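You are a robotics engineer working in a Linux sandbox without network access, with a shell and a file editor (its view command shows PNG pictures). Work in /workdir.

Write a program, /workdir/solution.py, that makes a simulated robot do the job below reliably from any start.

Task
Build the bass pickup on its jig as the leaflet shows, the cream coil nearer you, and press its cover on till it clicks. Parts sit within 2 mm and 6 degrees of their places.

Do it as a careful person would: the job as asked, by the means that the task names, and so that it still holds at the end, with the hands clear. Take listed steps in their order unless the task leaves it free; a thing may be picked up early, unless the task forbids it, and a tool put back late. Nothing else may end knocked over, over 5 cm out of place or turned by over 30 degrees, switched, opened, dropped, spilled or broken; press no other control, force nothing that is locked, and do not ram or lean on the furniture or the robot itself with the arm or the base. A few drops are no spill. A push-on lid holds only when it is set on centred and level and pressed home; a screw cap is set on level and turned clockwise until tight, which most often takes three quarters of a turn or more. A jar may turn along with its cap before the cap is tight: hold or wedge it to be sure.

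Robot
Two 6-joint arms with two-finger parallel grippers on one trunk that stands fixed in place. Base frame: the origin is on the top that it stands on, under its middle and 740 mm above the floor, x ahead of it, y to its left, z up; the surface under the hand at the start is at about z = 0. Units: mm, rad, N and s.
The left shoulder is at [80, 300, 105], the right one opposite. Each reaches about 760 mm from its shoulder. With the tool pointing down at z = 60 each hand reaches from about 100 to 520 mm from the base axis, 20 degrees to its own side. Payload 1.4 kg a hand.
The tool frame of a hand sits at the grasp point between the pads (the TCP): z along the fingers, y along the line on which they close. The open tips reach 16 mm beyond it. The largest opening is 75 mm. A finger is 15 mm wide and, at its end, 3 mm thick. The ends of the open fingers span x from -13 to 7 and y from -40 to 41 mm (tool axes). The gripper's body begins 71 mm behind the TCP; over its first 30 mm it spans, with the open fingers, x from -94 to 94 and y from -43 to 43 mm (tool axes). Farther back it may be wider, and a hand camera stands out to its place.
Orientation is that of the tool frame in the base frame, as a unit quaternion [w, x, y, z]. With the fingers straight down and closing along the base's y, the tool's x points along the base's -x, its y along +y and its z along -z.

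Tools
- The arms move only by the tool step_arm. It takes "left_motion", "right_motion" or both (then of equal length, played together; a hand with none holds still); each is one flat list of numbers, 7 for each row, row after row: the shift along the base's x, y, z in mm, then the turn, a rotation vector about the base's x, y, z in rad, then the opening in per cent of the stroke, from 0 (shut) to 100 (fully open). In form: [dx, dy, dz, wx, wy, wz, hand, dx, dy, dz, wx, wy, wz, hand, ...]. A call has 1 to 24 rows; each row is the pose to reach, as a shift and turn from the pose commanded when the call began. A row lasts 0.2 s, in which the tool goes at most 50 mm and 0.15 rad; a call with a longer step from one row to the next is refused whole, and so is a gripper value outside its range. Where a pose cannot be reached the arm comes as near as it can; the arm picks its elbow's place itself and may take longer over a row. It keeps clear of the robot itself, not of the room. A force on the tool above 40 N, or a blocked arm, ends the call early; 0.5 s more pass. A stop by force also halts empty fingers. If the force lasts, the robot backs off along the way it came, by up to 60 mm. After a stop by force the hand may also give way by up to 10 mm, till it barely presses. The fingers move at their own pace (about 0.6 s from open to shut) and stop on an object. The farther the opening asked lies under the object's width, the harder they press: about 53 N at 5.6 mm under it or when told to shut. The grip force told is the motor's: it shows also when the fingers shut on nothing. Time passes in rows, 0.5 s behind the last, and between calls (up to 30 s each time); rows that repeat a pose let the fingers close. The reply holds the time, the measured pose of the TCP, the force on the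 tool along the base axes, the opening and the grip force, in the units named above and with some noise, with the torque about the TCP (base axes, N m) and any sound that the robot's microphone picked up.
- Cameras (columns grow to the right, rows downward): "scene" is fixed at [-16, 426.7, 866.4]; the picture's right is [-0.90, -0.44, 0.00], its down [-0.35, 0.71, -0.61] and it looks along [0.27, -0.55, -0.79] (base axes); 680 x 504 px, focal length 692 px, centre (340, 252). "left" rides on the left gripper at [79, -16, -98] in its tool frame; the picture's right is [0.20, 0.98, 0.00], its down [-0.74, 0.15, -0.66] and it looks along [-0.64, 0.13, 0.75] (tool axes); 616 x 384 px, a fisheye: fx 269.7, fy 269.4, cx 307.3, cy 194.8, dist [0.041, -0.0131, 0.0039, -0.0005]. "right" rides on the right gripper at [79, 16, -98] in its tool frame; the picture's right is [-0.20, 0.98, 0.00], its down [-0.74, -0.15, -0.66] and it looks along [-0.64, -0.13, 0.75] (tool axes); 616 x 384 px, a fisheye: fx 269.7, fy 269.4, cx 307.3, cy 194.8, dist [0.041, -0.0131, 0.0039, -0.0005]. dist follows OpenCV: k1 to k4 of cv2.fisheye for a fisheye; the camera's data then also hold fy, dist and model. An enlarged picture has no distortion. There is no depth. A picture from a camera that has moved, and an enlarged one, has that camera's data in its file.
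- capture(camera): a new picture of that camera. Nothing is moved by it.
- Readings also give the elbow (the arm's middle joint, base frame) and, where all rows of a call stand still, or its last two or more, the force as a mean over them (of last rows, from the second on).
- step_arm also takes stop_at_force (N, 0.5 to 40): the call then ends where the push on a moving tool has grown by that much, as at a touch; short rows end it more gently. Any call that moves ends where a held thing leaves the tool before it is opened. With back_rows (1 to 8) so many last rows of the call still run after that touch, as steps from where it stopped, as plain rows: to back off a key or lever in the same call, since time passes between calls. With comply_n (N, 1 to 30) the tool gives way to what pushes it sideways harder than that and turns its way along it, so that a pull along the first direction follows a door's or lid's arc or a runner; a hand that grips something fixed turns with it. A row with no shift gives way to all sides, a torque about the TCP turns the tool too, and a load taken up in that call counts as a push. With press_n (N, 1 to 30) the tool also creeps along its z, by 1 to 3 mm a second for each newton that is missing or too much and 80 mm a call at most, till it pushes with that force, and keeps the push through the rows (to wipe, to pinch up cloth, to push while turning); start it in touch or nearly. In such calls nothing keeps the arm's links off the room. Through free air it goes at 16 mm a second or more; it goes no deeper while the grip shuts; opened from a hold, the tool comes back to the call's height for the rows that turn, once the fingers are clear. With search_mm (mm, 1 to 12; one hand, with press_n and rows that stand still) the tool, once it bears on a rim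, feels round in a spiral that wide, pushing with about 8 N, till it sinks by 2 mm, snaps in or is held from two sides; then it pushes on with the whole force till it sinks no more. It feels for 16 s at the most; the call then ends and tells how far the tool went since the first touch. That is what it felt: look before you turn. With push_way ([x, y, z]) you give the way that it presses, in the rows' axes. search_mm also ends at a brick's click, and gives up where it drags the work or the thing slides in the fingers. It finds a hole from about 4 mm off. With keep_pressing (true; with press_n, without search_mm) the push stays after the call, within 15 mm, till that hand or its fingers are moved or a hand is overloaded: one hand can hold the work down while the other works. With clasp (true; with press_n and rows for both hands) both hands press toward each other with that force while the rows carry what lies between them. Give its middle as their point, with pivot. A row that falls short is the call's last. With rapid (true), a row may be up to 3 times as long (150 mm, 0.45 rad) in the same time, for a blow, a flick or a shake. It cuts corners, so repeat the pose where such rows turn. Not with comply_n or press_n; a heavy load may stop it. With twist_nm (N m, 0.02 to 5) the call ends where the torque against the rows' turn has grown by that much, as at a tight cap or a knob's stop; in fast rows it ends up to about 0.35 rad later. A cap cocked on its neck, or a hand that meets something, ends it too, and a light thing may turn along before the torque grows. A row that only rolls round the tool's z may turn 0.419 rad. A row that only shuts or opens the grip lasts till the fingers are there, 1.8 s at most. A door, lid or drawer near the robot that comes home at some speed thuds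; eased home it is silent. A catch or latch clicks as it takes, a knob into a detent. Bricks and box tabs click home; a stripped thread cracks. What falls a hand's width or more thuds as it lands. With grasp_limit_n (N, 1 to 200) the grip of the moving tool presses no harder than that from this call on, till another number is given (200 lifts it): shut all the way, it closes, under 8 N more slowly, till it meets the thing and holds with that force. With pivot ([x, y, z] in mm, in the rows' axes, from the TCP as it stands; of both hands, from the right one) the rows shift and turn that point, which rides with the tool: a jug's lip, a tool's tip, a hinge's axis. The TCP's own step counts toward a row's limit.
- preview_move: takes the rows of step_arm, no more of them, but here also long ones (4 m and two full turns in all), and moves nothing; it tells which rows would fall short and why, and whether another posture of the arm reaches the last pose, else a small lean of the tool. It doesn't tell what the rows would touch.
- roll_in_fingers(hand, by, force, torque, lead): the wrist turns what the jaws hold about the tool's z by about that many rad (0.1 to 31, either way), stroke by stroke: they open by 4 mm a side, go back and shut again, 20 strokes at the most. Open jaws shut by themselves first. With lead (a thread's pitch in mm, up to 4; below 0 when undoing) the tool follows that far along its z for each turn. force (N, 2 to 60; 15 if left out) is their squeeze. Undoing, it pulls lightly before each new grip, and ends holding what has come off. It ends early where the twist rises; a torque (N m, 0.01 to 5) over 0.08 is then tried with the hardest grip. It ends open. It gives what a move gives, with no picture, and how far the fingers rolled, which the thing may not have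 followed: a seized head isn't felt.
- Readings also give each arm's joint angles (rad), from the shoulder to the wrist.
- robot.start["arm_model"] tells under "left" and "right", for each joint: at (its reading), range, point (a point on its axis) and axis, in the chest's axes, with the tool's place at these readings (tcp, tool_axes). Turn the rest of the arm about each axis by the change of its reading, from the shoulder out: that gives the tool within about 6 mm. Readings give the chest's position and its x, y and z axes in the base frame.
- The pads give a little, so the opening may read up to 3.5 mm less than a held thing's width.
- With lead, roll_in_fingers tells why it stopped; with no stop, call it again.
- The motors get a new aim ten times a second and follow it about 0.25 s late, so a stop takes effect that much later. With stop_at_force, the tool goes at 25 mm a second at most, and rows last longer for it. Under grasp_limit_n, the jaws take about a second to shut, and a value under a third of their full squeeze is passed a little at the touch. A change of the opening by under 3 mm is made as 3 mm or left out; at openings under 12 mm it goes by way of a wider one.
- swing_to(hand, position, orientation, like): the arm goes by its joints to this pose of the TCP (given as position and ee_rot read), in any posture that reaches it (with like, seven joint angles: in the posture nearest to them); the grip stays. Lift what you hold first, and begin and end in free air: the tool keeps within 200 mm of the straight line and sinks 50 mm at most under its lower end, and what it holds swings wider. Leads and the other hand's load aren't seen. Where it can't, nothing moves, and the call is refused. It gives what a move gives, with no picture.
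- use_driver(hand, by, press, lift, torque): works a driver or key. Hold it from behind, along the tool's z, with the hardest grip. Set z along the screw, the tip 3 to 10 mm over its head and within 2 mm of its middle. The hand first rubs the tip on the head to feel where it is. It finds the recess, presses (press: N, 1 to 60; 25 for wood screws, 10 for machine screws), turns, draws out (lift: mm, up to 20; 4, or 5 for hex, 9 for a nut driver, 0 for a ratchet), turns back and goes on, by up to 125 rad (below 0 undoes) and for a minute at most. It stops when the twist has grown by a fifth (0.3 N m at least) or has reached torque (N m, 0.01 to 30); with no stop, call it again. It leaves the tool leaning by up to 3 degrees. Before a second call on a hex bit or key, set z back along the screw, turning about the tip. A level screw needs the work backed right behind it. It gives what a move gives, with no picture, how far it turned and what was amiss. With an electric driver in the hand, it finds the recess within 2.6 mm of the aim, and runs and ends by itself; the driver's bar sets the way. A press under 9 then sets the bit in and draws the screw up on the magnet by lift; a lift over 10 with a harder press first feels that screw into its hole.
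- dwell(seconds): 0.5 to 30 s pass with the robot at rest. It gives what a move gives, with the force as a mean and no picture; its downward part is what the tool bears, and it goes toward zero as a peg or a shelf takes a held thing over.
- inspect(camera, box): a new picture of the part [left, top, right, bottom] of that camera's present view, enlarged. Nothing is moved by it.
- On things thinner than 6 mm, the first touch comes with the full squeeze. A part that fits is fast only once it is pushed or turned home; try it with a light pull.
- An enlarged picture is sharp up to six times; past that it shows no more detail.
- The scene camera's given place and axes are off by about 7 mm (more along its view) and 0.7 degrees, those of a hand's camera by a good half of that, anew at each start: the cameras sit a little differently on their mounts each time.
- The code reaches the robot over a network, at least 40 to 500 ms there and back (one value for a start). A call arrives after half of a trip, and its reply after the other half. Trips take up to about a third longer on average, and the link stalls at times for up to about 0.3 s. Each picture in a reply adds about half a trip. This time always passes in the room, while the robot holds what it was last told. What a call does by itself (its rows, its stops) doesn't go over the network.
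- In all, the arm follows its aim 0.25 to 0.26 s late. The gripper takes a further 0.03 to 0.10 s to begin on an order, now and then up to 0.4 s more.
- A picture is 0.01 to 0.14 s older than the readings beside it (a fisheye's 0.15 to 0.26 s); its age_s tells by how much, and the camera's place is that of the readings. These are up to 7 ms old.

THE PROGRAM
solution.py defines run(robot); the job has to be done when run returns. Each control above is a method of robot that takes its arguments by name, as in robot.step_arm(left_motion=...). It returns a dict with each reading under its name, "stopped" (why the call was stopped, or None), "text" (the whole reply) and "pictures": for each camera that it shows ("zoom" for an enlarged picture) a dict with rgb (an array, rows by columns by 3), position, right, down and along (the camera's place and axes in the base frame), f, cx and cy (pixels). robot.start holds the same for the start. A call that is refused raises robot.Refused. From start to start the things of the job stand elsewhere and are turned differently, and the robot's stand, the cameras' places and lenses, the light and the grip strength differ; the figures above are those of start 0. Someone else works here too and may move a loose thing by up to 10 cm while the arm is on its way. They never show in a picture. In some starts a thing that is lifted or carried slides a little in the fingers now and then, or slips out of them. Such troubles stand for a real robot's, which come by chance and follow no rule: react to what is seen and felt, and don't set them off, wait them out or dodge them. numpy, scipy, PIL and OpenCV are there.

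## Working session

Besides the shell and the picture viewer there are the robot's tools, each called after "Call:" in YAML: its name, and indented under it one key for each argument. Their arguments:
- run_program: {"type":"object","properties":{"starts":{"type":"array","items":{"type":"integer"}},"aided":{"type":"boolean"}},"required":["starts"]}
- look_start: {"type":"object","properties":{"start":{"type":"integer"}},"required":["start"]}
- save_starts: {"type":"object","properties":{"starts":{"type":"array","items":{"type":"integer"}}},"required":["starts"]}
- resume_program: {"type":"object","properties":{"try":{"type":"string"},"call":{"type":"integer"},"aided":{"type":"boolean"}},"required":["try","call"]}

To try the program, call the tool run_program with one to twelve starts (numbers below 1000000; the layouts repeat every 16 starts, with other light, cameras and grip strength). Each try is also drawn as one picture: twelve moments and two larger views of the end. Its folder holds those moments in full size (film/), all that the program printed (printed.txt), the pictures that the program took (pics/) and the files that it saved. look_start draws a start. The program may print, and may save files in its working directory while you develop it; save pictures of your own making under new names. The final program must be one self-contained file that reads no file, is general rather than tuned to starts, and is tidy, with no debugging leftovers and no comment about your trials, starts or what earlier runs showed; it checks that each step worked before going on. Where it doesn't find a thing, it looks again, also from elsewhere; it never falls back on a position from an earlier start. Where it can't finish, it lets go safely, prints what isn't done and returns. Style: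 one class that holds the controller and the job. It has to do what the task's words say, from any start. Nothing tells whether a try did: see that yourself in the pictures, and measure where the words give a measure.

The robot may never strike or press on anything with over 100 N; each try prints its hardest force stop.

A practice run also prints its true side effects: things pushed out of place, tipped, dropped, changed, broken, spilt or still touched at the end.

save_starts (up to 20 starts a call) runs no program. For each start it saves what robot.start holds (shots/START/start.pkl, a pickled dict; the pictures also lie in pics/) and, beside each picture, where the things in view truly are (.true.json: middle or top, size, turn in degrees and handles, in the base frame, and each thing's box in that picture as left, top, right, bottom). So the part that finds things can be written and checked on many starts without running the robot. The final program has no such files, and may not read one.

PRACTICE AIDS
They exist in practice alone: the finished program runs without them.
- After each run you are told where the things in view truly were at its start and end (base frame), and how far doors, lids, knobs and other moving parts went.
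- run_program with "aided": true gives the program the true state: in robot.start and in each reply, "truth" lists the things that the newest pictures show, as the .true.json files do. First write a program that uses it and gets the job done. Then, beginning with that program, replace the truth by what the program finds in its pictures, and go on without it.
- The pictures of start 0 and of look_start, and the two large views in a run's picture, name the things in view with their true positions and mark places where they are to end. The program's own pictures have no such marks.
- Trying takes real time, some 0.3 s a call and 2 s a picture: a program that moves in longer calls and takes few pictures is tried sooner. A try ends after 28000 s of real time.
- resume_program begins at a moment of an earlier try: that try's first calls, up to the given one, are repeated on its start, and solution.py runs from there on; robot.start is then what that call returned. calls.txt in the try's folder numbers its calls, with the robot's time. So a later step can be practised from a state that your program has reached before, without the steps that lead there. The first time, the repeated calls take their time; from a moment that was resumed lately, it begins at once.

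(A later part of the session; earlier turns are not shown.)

View /workdir/v/s.png

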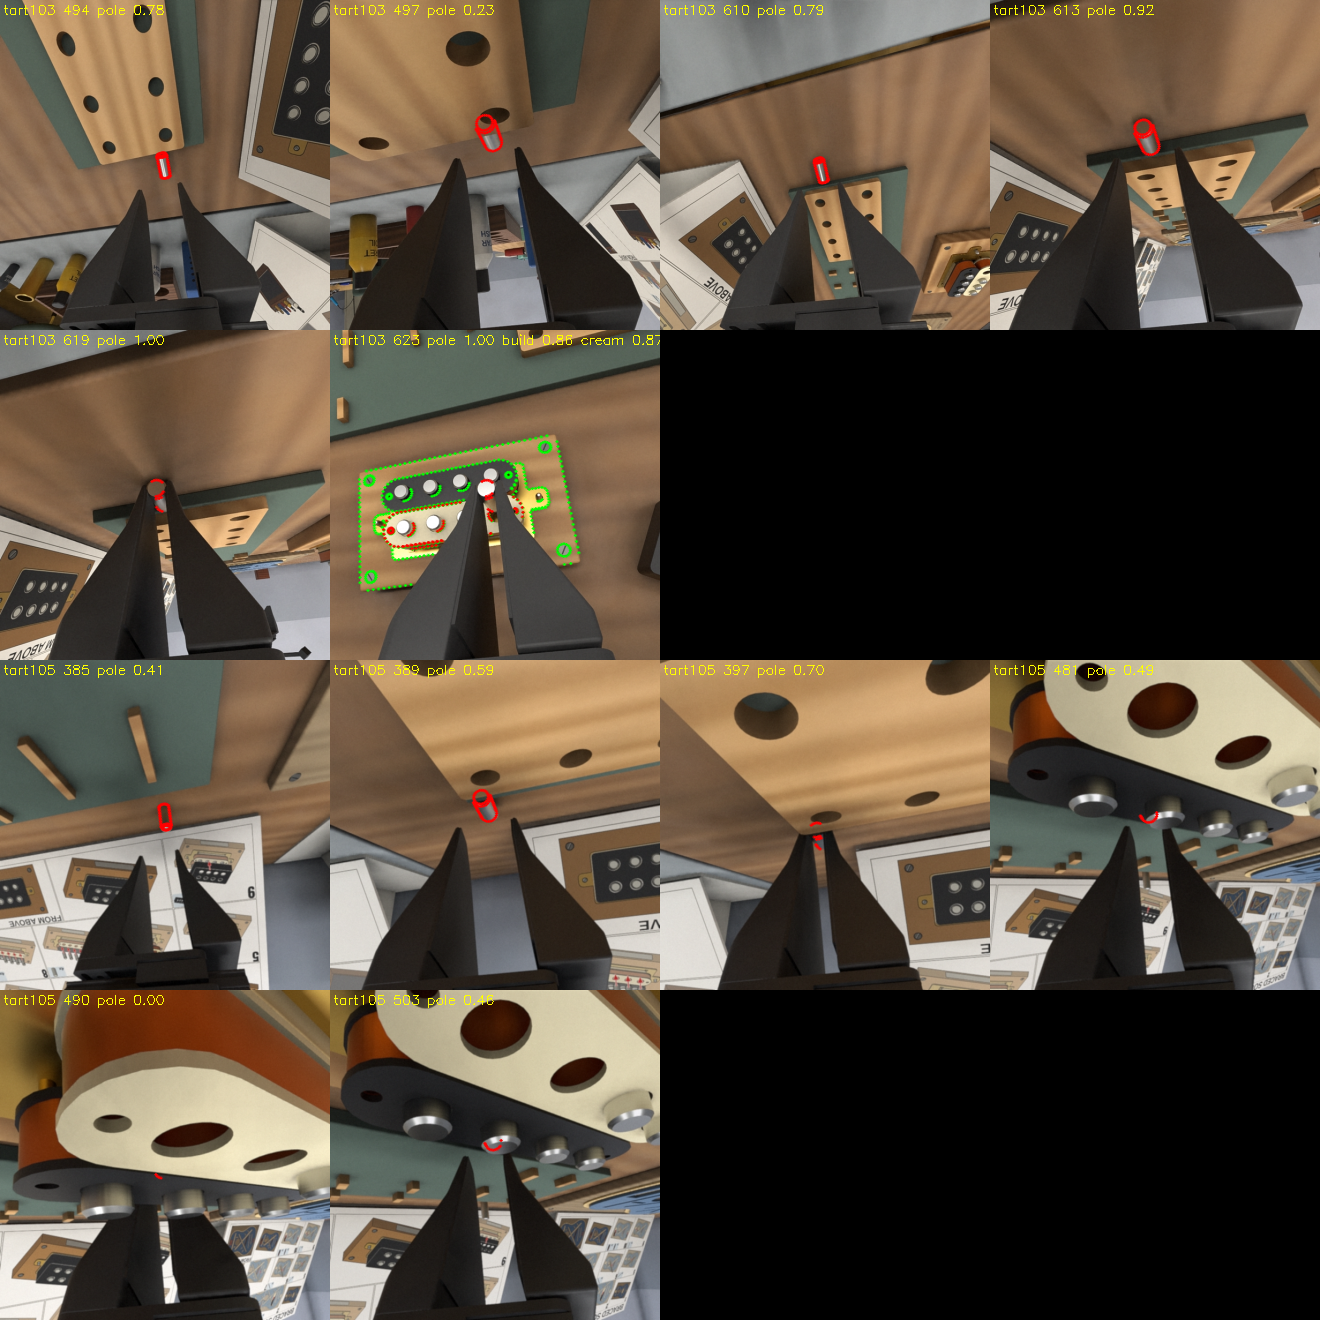

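```bash
cd /workdir && wc -l dev/src/*.py && cat dev/src/a_head.py dev/src/b_model.py
```

```text
   92 dev/src/a_head.py
  235 dev/src/b_model.py
  220 dev/src/c_vision.py
  243 dev/src/d_arm.py
  151 dev/src/e_see.py
  184 dev/src/f_find.py
   89 dev/src/g_job.py
  335 dev/src/h_hand.py
   73 dev/src/z_dev.py
 1622 total
"""Builds the bass pickup on its jig with the right arm, guided by the hand camera.

Lengths are in mm and poses are 4 x 4 matrices. A part's frame lies in the middle of its
underside with x along it. The hand frame has the tool's axes and lies at the fingers' end.
"""
from functools import lru_cache
from itertools import product
from types import SimpleNamespace as Record

import cv2
import numpy as np
from scipy import fft
from scipy.optimize import least_squares
from scipy.spatial import ConvexHull
from scipy.spatial.transform import Rotation

cv2.setNumThreads(1)
norm = np.linalg.norm


# ---------------------------------------------------------------------------- geometry

def expm(vector):
    return cv2.Rodrigues(np.asarray(vector, float))[0]


def logm(R):
    sine = np.array([R[2, 1] - R[1, 2], R[0, 2] - R[2, 0], R[1, 0] - R[0, 1]]) / 2
    angle = np.arctan2(norm(sine), (np.trace(R) - 1) / 2)
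    if angle > 3.1:
        return cv2.Rodrigues(np.ascontiguousarray(R))[0].ravel()
    return sine / np.sinc(angle / np.pi)


def frame(R=np.eye(3), p=(0, 0, 0)):
    M = np.eye(4)
    M[:3, :3], M[:3, 3] = R, p
    return M


def shift(x=0.0, y=0.0, z=0.0):
    return frame(p=(x, y, z))


def turn(yaw=0.0, pitch=0.0, roll=0.0):
    """A rotation about z, the new y and the new x, in degrees."""
    a = np.radians([yaw, pitch, roll])
    return frame(expm([0, 0, a[0]]) @ expm([0, a[1], 0]) @ expm([a[2], 0, 0]))


def inv(M):
    return frame(M[:3, :3].T, -M[:3, :3].T @ M[:3, 3])


def apply(M, points):
    return np.asarray(points, float) @ M[:3, :3].T + M[:3, 3]


def nudge(M, d):
    """M moved by a shift and a rotation vector in its own axes."""
    return M @ frame(expm(d[3:]), d[:3])


def offset(A, B):
    """The nudge that takes A to B."""
    D = inv(A) @ B
    return np.r_[D[:3, 3], logm(D[:3, :3])]


def squared(axes):
    """The rotation nearest to three rounded axes."""
    U, _, V = np.linalg.svd(np.array(axes, float).T)
    return U @ V


def heading(M):
    return np.degrees(np.arctan2(M[1, 0], M[0, 0]))


def lean(M):
    return np.degrees(np.arccos(np.clip(M[2, 2], -1, 1)))


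def spread(xy, z, tilt, yaw):
    """Standard deviations of a pose from mm and degrees."""
    return np.r_[xy, xy, z, np.radians([tilt, tilt, yaw])]


def corners(x, y, low, high):
    return np.array(list(product((-x, x), (-y, y), (low, high))), float)


# ------------------------------------------------------------------------- edge models
# A row holds a point, the edge's direction, the normal of the wall at it, and its kind:
# a TOP edge shows from everywhere above, a FOOT edge only where its wall faces the camera.

TOP, FOOT = 0, 1
POLE_PLACES = (-28.5, -9.5, 9.5, 28.5)
ROW = 11.5
SHEET = 2.1
JIG = 18


def outline(points, normals, z, kind):
    zero = np.zeros(len(points))
    return np.c_[points, zero + z, -normals[:, 1], normals[:, 0], zero, normals, zero, zero + kind]


def ring(x, y, radius, z, count, kind=TOP):
    a = (np.arange(count) + 0.5) * 2 * np.pi / count
    normals = np.c_[np.cos(a), np.sin(a)]
    return outline(normals * radius + [x, y], normals, z, kind)


def line(a, b, z, count, kind=TOP):
    along = np.subtract(b, a)
    points = a + np.outer((np.arange(count) + 0.5) / count, along)
    return outline(points, np.tile([along[1], -along[0]], (count, 1)) / norm(along), z, kind)


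def rounded(x, y, radius, z, counts, kind=TOP):
    """A rectangle with round corners; counts are for a long side, a short side and a corner."""
    arcs = ring(0, 0, radius, z, 4 * counts[2], kind) if counts[2] else np.zeros((0, 10))
    arcs[:, :2] += np.sign(arcs[:, :2]) * [x - radius, y - radius]
    rows = [arcs]
    for s in (1, -1):
        rows.append(line((s * (radius - x), -s * y), (s * (x - radius), -s * y), z, counts[0], kind))
        if counts[1]:
            rows.append(line((s * x, s * (radius - y)), (s * x, s * (y - radius)), z, counts[1], kind))
    return np.vstack(rows)


def strut(a, b, count):
    """An edge of any direction."""
    along = np.subtract(b, a)
    points = a + np.outer(np.linspace(0.1, 0.9, count), along)
    return np.c_[points, np.tile(along / norm(along), (count, 1)), np.zeros((count, 4))]


def carried(M, edges):
    R = M[:3, :3].T
    return np.c_[apply(M, edges[:, :3]), edges[:, 3:6] @ R, edges[:, 6:9] @ R, edges[:, 9]]


def jig_edges():
    screws = [ring(x, y, 3.97, JIG + 0.9, 16) for x in (-66, 66) for y in (-36, 36)]
    return np.vstack([rounded(74.75, 44.75, 4, JIG, (36, 22, 0))] + screws)


def plate_edges():
    rows = [rounded(49, 27.1, 3, SHEET, (30, 0, 2)), rounded(62, 7, 4, SHEET, (1, 0, 3))[:12]]
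    for s in (1, -1):
        for a, b, count in (((49, -24), (49, -7.5), 6), ((49, 7.5), (49, 24), 6), ((49.5, -7), (58, -7), 4),
                            ((58, 7), (49.5, 7), 4), ((62, -3), (62, 3), 3)):
            rows.append(line(s * np.array(a), s * np.array(b), SHEET, count))
    top = np.vstack(rows)
    foot = top.copy()
    foot[:, 2], foot[:, 9] = 0, FOOT
    return np.vstack([top, foot, ring(-56, 0, 2.4, SHEET, 14), ring(56, 0, 2.4, SHEET, 14)])


def coil_edges():
    rims = [rounded(44.15, 11.05, 11.05, z, (24, 0, 6), kind) for z, kind in ((13, TOP), (11.5, FOOT), (0, FOOT))]
    return np.vstack(rims + [ring(x, 0, 4.95, 13, 20) for x in POLE_PLACES]
                     + [ring(x, 0, 1.7, 13, 12) for x in (-39.15, 39.15)])


def cover_edges():
    rims = [rounded(48, 26, 4, z, (30, 16, 3), kind) for z, kind in ((22, TOP), (0, FOOT))]
    return np.vstack(rims + [ring(x, y, 5.62, 22, 16) for x in POLE_PLACES for y in (-ROW, ROW)])


def bar_edges(half_width):
    ends = round(half_width) + 2
    return np.vstack([rounded(34, half_width, 0.4, z, (24, ends, 0), kind) for z, kind in ((6, TOP), (0, FOOT))])


def pole_edges(eye):
    """A pole as it shows from this point of its own frame. Its mirroring shaft counts for little."""
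    bearing = np.arctan2(eye[1], eye[0])
    half = np.arccos(min(4.75 / max(norm(eye[:2]), 1e-6), 1))
    sides = [4.75 * np.array([np.cos(a), np.sin(a)]) for a in (bearing - half, bearing + half)]
    faint, clear = [strut(np.r_[side, 0], np.r_[side, 24], 12) for side in sides], []
    for face, rim, in_view in ((24, 23.05, eye[2] > 24), (0, 0.95, eye[2] < 0)):
        near = ring(0, 0, 4.75, rim, 24)
        (clear if in_view else faint).append(near[near[:, 6:8] @ eye[:2] > 0])
        if in_view:
            clear.append(ring(0, 0, 3.85, face, 24))
    faint = np.vstack(faint)
    faint[:, 6:9], faint[:, 9] = eye / norm(eye), FOOT
    return np.vstack([faint] + clear)


def finger_edges(gap):
    """The fingers' edges that the hand camera sees, in the hand frame."""
    inner, outer, knee, root, rear, heel, back = np.array([
        (5.43, -0.03, -1.96), (5.67, 2.77, -0.84), (5.93, 7.65, -29.06), (6.3, 26.72, -75.12),
        (-5.18, 0.08, -1.64), (-17.75, 0.09, -15.49), (-34.17, 1.2, -33.59)])
    fingers = []
    for side, least_gap in ((-1, 10), (1, 70)):
        rows = [strut(outer, knee, 16), strut(knee, knee + 0.75 * (root - knee), 14),
                strut(0.8 * inner + 0.2 * outer, 0.2 * inner + 0.8 * outer, 2)]
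        if gap > least_gap:
            rows += [strut(inner, rear, 6), strut(rear, heel, 8), strut(heel, back, 12)]
        rows = np.vstack(rows)
        rows[:, 1] += gap / 2
        rows[:, [1, 4]] *= side
        fingers.append(rows)
    return np.vstack(fingers)


# ------------------------------------------------------------------------------ solids
# A block is an upright box with rounded sides: its middle, its half sizes and the radius.

def block(x, y, top, radius=0.0, at=(0, 0)):
    return [*at, top / 2, x, y, top / 2, radius]


BARS = ("magnet", "spacer")


def new_thing(kind, pose):
    return Record(kind=kind, pose=pose, built=False, rating=0, grasp=None)


def distances(thing, points):
    """How far each point lies outside a thing; negative inside."""
    blocks = np.array(KINDS[thing.kind].blocks)
    over = np.abs(apply(inv(thing.pose), points)[..., None, :] - blocks[:, :3]) - blocks[:, 3:6]
    flat = over[..., :2] + blocks[:, 6:]
    flat = norm(np.maximum(flat, 0), axis=-1) + np.minimum(flat.max(-1), 0) - blocks[:, 6]
    return np.maximum(flat, over[..., 2]).min(-1)


def hidden_by(thing, eye, points):
    """Which points a thing hides from the eye, or nearly so."""
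    rays = (eye - points) / norm(eye - points, axis=1, keepdims=True)
    samples = points[:, None] + rays[:, None] * np.arange(2, 80, 2.5)[:, None]
    return (distances(thing, samples + [0, 0, 0.6]) < 0.6).any(1)


# The height, the span in x and the thickness of a finger, from its end upward.
FINGER = np.array([(0, -5.5, 5.8, 2.8), (-29, -30, 6, 7.7), (-56, -60, 6.3, 19), (-70, -97, 7, 27), (-82, -97, 8, 28)])


def hand_bodies(gap):
    """Convex pieces of the hand that may show in its camera."""
    bodies = [np.array(list(product((-92, 9), (-45, 45), (-75, -100))), float)]
    for side in (-1, 1):
        cuts = [[(x, side * (gap / 2 + y), z) for x in (rear, front) for y in (0, thick)]
                for z, rear, front, thick in FINGER]
        bodies += [np.array(a + b) for a, b in zip(cuts, cuts[1:])]
    return bodies


@lru_cache
def hand_cloud(gap):
    """Points on the fingers, the gripper's body, the camera and the wrist."""
    points = []
    for z in np.r_[0:-12:-3, -12:-45:-6, -45:-71:-12.5]:
        rear, front, thick = (np.interp(-z, -FINGER[:, 0], FINGER[:, k]) for k in (1, 2, 3))
        xs = np.linspace(rear, front, int((front - rear) / (4 - z / 8)) + 2)
        points += [(x, side * (gap / 2 + y), z) for x in xs for y in (0, thick) for side in (-1, 1)]
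    points += product(np.linspace(-97, 8, 6), np.linspace(-44, 44, 5), (-78, -117))
    points += product((70, 86, 102), (0, 16, 32), (-101, -133))
    points += product((-80, -44, -8), (-36, 36), (-170, -230))
    return np.array(points)


# ------------------------------------------------------------------------------- parts
# top: the level of its upper face. grip: the level that the fingers' end goes down to.
# lead: how far above its seat it meets what guides it. drop: from how high it may be let go.
# leeway: how far off its middle it may be taken. level: where its top is looked for.
# tint: bounds of its brightness, green to red, blue to green and purple to green, against the jig's wood.

DARK = ((0.12, 1.1, 1.22, 0.98), (0.95, 1.5, 1.75, 2))


def patch(xs, ys, z):
    return np.array(list(product(xs, ys, [z])), float)


def bar(half_width, count, tint):
    return Record(edges=bar_edges(half_width), blocks=[block(34, half_width, 6)], count=count, width=2 * half_width,
                  top=6, grip=1.8, lead=2, drop=0.4, caught=0.8, proud=1, leeway=12, squeeze=35, level=21, tint=tint,
                  face=patch(range(-28, 29, 4), [0], 6))


def coil(grip, tint):
    return Record(edges=coil_edges(), blocks=[block(44.1, 11, 13, 11)], count=1, width=22,
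                  top=13, grip=grip, lead=6, drop=4.2, caught=4.9, proud=1.2, leeway=12, squeeze=35, level=13, tint=tint,
                  face=patch(range(-36, 37, 6), (-8, 8), 13))


KINDS = {
    "plate": Record(edges=plate_edges(), count=1, width=54,
                    blocks=[block(49, 27, SHEET, 3), block(62, 7, SHEET, 4)]
                    + [block(1.5, 1.5, SHEET + 12, 1.5, at) for at in product((-39.2, 39.2), (-ROW, ROW))],
                    top=SHEET, grip=-0.5, lead=6, drop=2.5, caught=3, proud=1.2, leeway=8, squeeze=45, level=8,
                    tint=((0.35, 0.88, 0.3, 0), (2.5, 1.35, 1, 2)), face=patch(range(-40, 41, 8), range(-20, 21, 8), SHEET)),
    "cover": Record(edges=cover_edges(), blocks=[block(48, 26, 22, 4)], count=1, width=52,
                    top=22, grip=9, lead=21, drop=6, caught=8, leeway=12, squeeze=25, level=22, tint=DARK,
                    face=patch(range(-40, 41, 8), (-21, 0, 21), 22)),
    "black coil": coil(5, DARK),
    "cream coil": coil(10, ((0.9, 1.08, 1.02, 0), (2.3, 1.42, 1.6, 2))),
    "magnet": bar(6, 1, DARK),
    "spacer": bar(2.5, 2, ((0.7, 1.05, 0.95, 0), (2, 1.35, 1.27, 2))),
    "pole": Record(blocks=[block(4.75, 4.75, 24, 4.75)], count=8, width=9.5,
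                   top=24, grip=16, lead=19, drop=13, caught=15, proud=1.5, leeway=1, squeeze=30),
    "jig": Record(edges=jig_edges(), face=patch(range(-70, 71, 5), (-42, -38, 38, 42), JIG),
                  blocks=[block(75, 45, JIG, 4)] + [block(2, 2, JIG + 6, 2, (x, 0)) for x in (-56, 56)]),
    "mat": Record(edges=rounded(190, 62, 2, 8, (60, 24, 0)),
                  blocks=[block(190, 62, 8), block(62, 39, 15, 0, (128, 15))]
                  + [block(4, 21, 15, 0, (x, 34)) for x in (-148, -88)]),
    "bench": Record(blocks=[block(2000, 2000, 50)]),
    "trunk": Record(blocks=[block(66, 66, 50, 66), block(52, 52, 112, 52), block(32, 32, 900, 32)]),
    "shoulder": Record(blocks=[block(45, 45, 130, 30), block(36, 98, 6)]),
}

# The leaflet's steps: a part, what it goes on and its place there. The jig's y points away from the robot.
STEPS = [("plate", "jig", shift(z=JIG)), ("magnet", "plate", shift(z=SHEET)),
         *[("spacer", "plate", shift(0, y, SHEET)) for y in (19.5, -19.5)],
         ("black coil", "plate", shift(0, ROW, SHEET + 6)), ("cream coil", "plate", shift(0, -ROW, SHEET + 6)),
         *[("pole", coil, shift(x, 0, -6)) for coil in ("black coil", "cream coil") for x in POLE_PLACES],
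         ("cover", "plate", shift(z=SHEET))]
```

```bash
cd /workdir && cat dev/src/d_arm.py
```

```text
# ---------------------------------------------------------------------------- the robot

DOWN = np.diag([-1.0, 1, -1, 1])
TIP = shift(z=16)
JOINTS = [0, 1, 3, 4, 5, 6]
WIDE, CLOSE, FINGERS = [130, 0, 486, 300], [170, 45, 446, 300], [180, 80, 436, 330]
TILTS = (0, 10, 18, 25, 32, 39, 45, -10, -20, -28)
CRUISE = 56
GIVE = 0.055

# A fading shake of the joints that frees them from their friction and play.
SHAKE = np.outer([1, -0.8, 0.6, -0.45, 0.3, -0.2, 0.1, 0], [6, -6, 6, -10, 10, 12]) / 1000

# Radius and bearing from the shoulder, yaw and outward tilt of the tool, and its height.
SURVEY = ((290, -20, -75, 10, 170), (410, 0, 0, 10, 135), (425, 22, -45, 12, 125), (440, 42, -75, 10, 135),
          (370, 40, -75, 10, 170), (370, 62, -75, 0, 120), (400, 60, 75, 10, 150), (210, 30, 0, 0, 150),
          (170, 50, 45, 0, 135), (170, 85, -75, 10, 150), (210, -10, 0, 0, 150))


class PickupBuilder:
    """Moves the right arm, keeps a map of the bench and builds the pickup."""

    class Setback(Exception):
        """A step went wrong in a way that may allow another attempt."""

    def __init__(self, robot):
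        self.robot = robot
        self.reading = robot.start
        model = robot.start["arm_model"]["right"]
        chest = np.array(robot.start["chest position"])
        self.zero, self.limits = np.array(model["at"])[JOINTS], np.array(model["range"])[JOINTS]
        self.pivots = np.array(model["point"])[JOINTS] + chest
        self.axes = np.array([axis / norm(axis) for axis in np.array(model["axis"])[JOINTS]])
        self.rest = frame(squared(model["tool_axes"]), model["tcp"] + chest) @ TIP
        self.shoulder = shift(*self.pivots[0, :2])
        self.errors = np.zeros(6)
        self.opening = 75.0
        self.held = None
        self.jig = None
        self.views = []
        self.wood = None
        self.tried = []
        self.clicked = False
        self.borders = None
        self.things = [new_thing("bench", shift(z=-50)), new_thing("trunk", np.eye(4)),
                       new_thing("shoulder", self.shoulder)]
        self.ground = [self.shoulder[:2, 3]]
        self.take_in(robot.start)
        self.mount = inv(self.hand) @ make_view(robot.start["pictures"]["right"]).camera

    # ------------------------------------------------------------------ kinematics

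    def chain(self, q):
        """The hand's pose, and the points and directions of the joints' axes."""
        M, pivots, axes = np.eye(4), [], []
        for pivot, axis, angle in zip(self.pivots, self.axes, q - self.zero):
            pivots.append(apply(M, pivot))
            axes.append(M[:3, :3] @ axis)
            R = expm(axis * angle)
            M = M @ frame(R, pivot - R @ pivot)
        return M @ self.rest, np.array(pivots), np.array(axes)

    def pose_at(self, q):
        return self.chain(q)[0]

    def solve(self, pose, q=None):
        """The joints that bring the hand to a pose, or nearest to it."""
        if q is None:
            out = pose[:2, 3] - self.shoulder[:2, 3]
            bearing = np.arctan2(out[1], out[0])
            yaw = (np.arctan2(-pose[0, 1], pose[1, 1]) - bearing + np.pi) % (2 * np.pi) - np.pi
            q = self.zero + np.r_[bearing * self.axes[0, 2], 0, 0, 0, 0, yaw * self.axes[5, 2]]
        for _ in range(25):
            M, pivots, axes = self.chain(q)
            miss = np.r_[pose[:3, 3] - M[:3, 3], 200 * logm(pose[:3, :3] @ M[:3, :3].T)]
            if np.abs(miss).max() < 0.002:
                break
            J = np.vstack([np.cross(axes, M[:3, 3] - pivots).T, 200 * axes.T])
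            step = np.linalg.solve(J.T @ J + np.eye(6), J.T @ miss)
            q = q + step * min(1, 0.4 / np.abs(step).max())
        return q

    def within_reach(self, pose, margin=0.05):
        q = self.solve(pose)
        M, pivots, _ = self.chain(q)
        slack = norm(np.diff(pivots[1:4], axis=0), axis=1).sum() - norm(pivots[3] - pivots[1])
        room = np.ptp(self.limits, axis=1) / 2 - np.abs(q - self.errors - self.limits.mean(1))
        return norm(offset(M, pose)) < 0.01 and slack > 160 * margin and room.min() > margin and room[5] > 0.12

    def raised(self, hand, height):
        """A pose this much above another, drawn back toward the shoulder where the arm is too short."""
        inward = self.shoulder[:2, 3] - hand[:2, 3]
        poses = (shift(*slope * height * inward / norm(inward), height) @ hand for slope in (0, 0.3, 0.6, 1))
        return next((pose for pose in poses if self.within_reach(pose, 0.02)), None)

    # ---------------------------------------------------------------------- motion

    def take_in(self, reply):
        """Works out from a reply where the joints and the hand are."""
        self.reading = reply
        w, *xyz = reply["right_ee_rot"]
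        read = frame(Rotation.from_quat([*xyz, w]).as_matrix(), reply["right_position"]) @ TIP
        self.q = self.solve(read, np.array(reply["right_joint angles"])[JOINTS])
        self.hand = self.pose_at(self.q + self.errors)
        self.gap = reply["right_opening"]
        if self.held:
            self.held.pose = self.hand @ self.held.grasp

    def rows(self, start, poses):
        """Poses of the hand as the rows of a call that begins at `start`."""
        start, *poses = [pose @ inv(TIP) for pose in [start] + poses]
        return np.concatenate([np.r_[pose[:3, 3] - start[:3, 3], logm(pose[:3, :3] @ start[:3, :3].T), self.opening / 0.75]
                               for pose in poses]).tolist()

    def play(self, poses, **options):
        """Runs through poses as the arm reads them; tells whether nothing stopped it."""
        poses = [self.pose_at(self.q)] + poses
        for k in range(0, len(poses) - 1, 24):
            self.take_in(self.robot.step_arm(right_motion=self.rows(poses[k], poses[k + 1:k + 25]), **options))
            self.clicked |= any(sound in self.reading["text"] for sound in ("snap", "click"))
            self.odd(options)  #D
            if self.reading["stopped"] or "out of reach" in self.reading["text"]:
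                return False
        return True

    def as_read(self, pose):
        return self.solve(pose) - self.errors

    def glide(self, pose, pace=25, shake=False, **options):
        """Moves the hand along a straight line, `pace` mm to a row."""
        q = self.as_read(pose)
        start = self.pose_at(self.q)
        way = offset(start, self.pose_at(q))
        count = int(max(norm(way[:3]) / pace, norm(way[3:]) / 0.1)) + 1
        poses = [nudge(start, way * k / count) for k in range(1, count + 1)]
        if shake:
            poses += [self.pose_at(q + row) for row in SHAKE]
        return self.play(poses + poses[-1:], **options)

    def bear_down(self, force, moves=(np.eye(4),) * 8):
        """Pushes down while the hand runs through these moves in its own frame."""
        start = self.hand
        self.play([self.pose_at(self.as_read(start @ move)) for move in moves], press_n=force, push_way=[0, 0, -1])

    def touch_down(self, force=3):
        """Lets the hand sink till it bears on something; gives the level at which it just touches."""
        for _ in range(5):
            before = self.hand[2, 3]
            self.bear_down(force)
            if abs(self.hand[2, 3] - before) < 0.3:
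                break
        self.note("  touch", _, self.hand[2, 3], self.reading["right_wrist_force"])  #D
        return self.hand[2, 3] + GIVE * self.reading["right_wrist_force"][2]

    def swing(self, *stations):
        """Moves through joint readings, all joints together."""
        poses = []
        for a, b in zip((self.q,) + stations, stations):
            fine = [self.pose_at(q) for q in np.linspace(a, b, 13)]
            ways = [offset(A, B) for A, B in zip(fine, fine[1:])]
            count = int(12 * max(max(norm(way[:3]) / 38, norm(way[3:]) / 0.13) for way in ways)) + 1
            poses += [self.pose_at(q) for q in np.linspace(a, b, count + 1)[1:]]
        return self.play(poses + poses[-1:])

    def rise(self):
        """Lifts the hand, and what it holds, above everything on the bench."""
        missing = CRUISE - apply(self.hand, self.cloud())[:, 2].min()
        if missing > 4:
            heights = [h for h in np.linspace(missing, 0, 6)[:-1] if self.within_reach(shift(z=h) @ self.hand, 0.015)]
            height = max(heights, default=missing / 5)
            self.glide(shift(z=height) @ self.hand, 14)
            rest = self.raised(self.hand, missing - height) if missing - height > 4 else None
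            if rest is not None:
                self.glide(rest, 14)

    def sweep(self, stations):
        """Joint readings along a way from the present ones, and the hand's points at each."""
        path = np.vstack([np.linspace(a, b, 8)[1:] for a, b in zip((self.q,) + stations, stations)])
        cloud = self.cloud()[::3]
        return path, np.array([apply(self.pose_at(q + self.errors), cloud) for q in path])

    def ways(self, pose):
        """The orders in which the joints can go to a pose, the one that keeps clearest of things first."""
        goal, groups, ways = self.as_read(pose), np.array([0, 1, 1, 1, 1, 2]), []
        for first in list(product((False, True), repeat=3))[:-1]:
            stations = (np.where(np.array(first)[groups], goal, self.q), goal)
            room = self.clearance(self.sweep(stations)[1], self.held).min()
            ways.append((max(15 - room, 0) + 4 * any(first), stations[not any(first):]))
        return [stations for _, stations in sorted(ways, key=lambda way: way[0])]

    def permits(self, stations):
        """Whether the robot would go this way; it is asked where the hand comes near its body."""
        path, points = self.sweep(stations)
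        if min(distances(thing, points).min() for thing in self.parts("trunk") + self.parts("shoulder")) > 30:
            return True
        rows = self.rows(self.pose_at(self.q), [self.pose_at(q) for q in path])
        verdict = self.robot.preview_move(right_motion=rows)["text"]
        self.note("preview", verdict[:170])  #D
        return "short" not in verdict

    def travel(self, pose):
        """Goes to a pose in free air."""
        self.rise()
        ways = self.ways(pose)
        way = next((way for way in ways if self.permits(way)), ways[0])
        if not self.swing(*way):
            self.check_grip()
            self.swing(way[-1])
        self.check_grip()
        if norm(self.hand[:3, 3] - pose[:3, 3]) > 35:
            raise self.Setback("the hand did not get where it was sent")

    def set_opening(self, width, **options):
        self.opening = float(np.clip(width, 0, 75))
        self.play([self.pose_at(self.q)] * 2, **options)

    def park_left_arm(self):
        way = np.r_[np.subtract([280, 430, 150], self.reading["left_position"]), 0, 0, 0.5]
        rows = [np.r_[way * k / 6, 100] for k in range(1, 7)]
        self.take_in(self.robot.step_arm(left_motion=np.concatenate(rows).tolist()))

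    # --------------------------------------------------------------------- the map

    def cloud(self):
        """Points of the hand and of what it holds."""
        points = hand_cloud(self.gap)
        if self.held:
            x, y, z = KINDS[self.held.kind].blocks[0][3:6]
            points = np.vstack([np.repeat(apply(self.held.grasp, corners(x, y, 0, 2 * z)), 3, axis=0), points])
        return points

    def clearance(self, points, but=None):
        """How far each point lies from the nearest thing other than `but`."""
        return np.min([distances(thing, points) for thing in self.things if thing is not but], axis=0)

    def parts(self, kind, built=False):
        return [thing for thing in self.things if thing.kind == kind and thing.built == built]

    def forget(self, part):
        self.things = [thing for thing in self.things if thing is not part]
```

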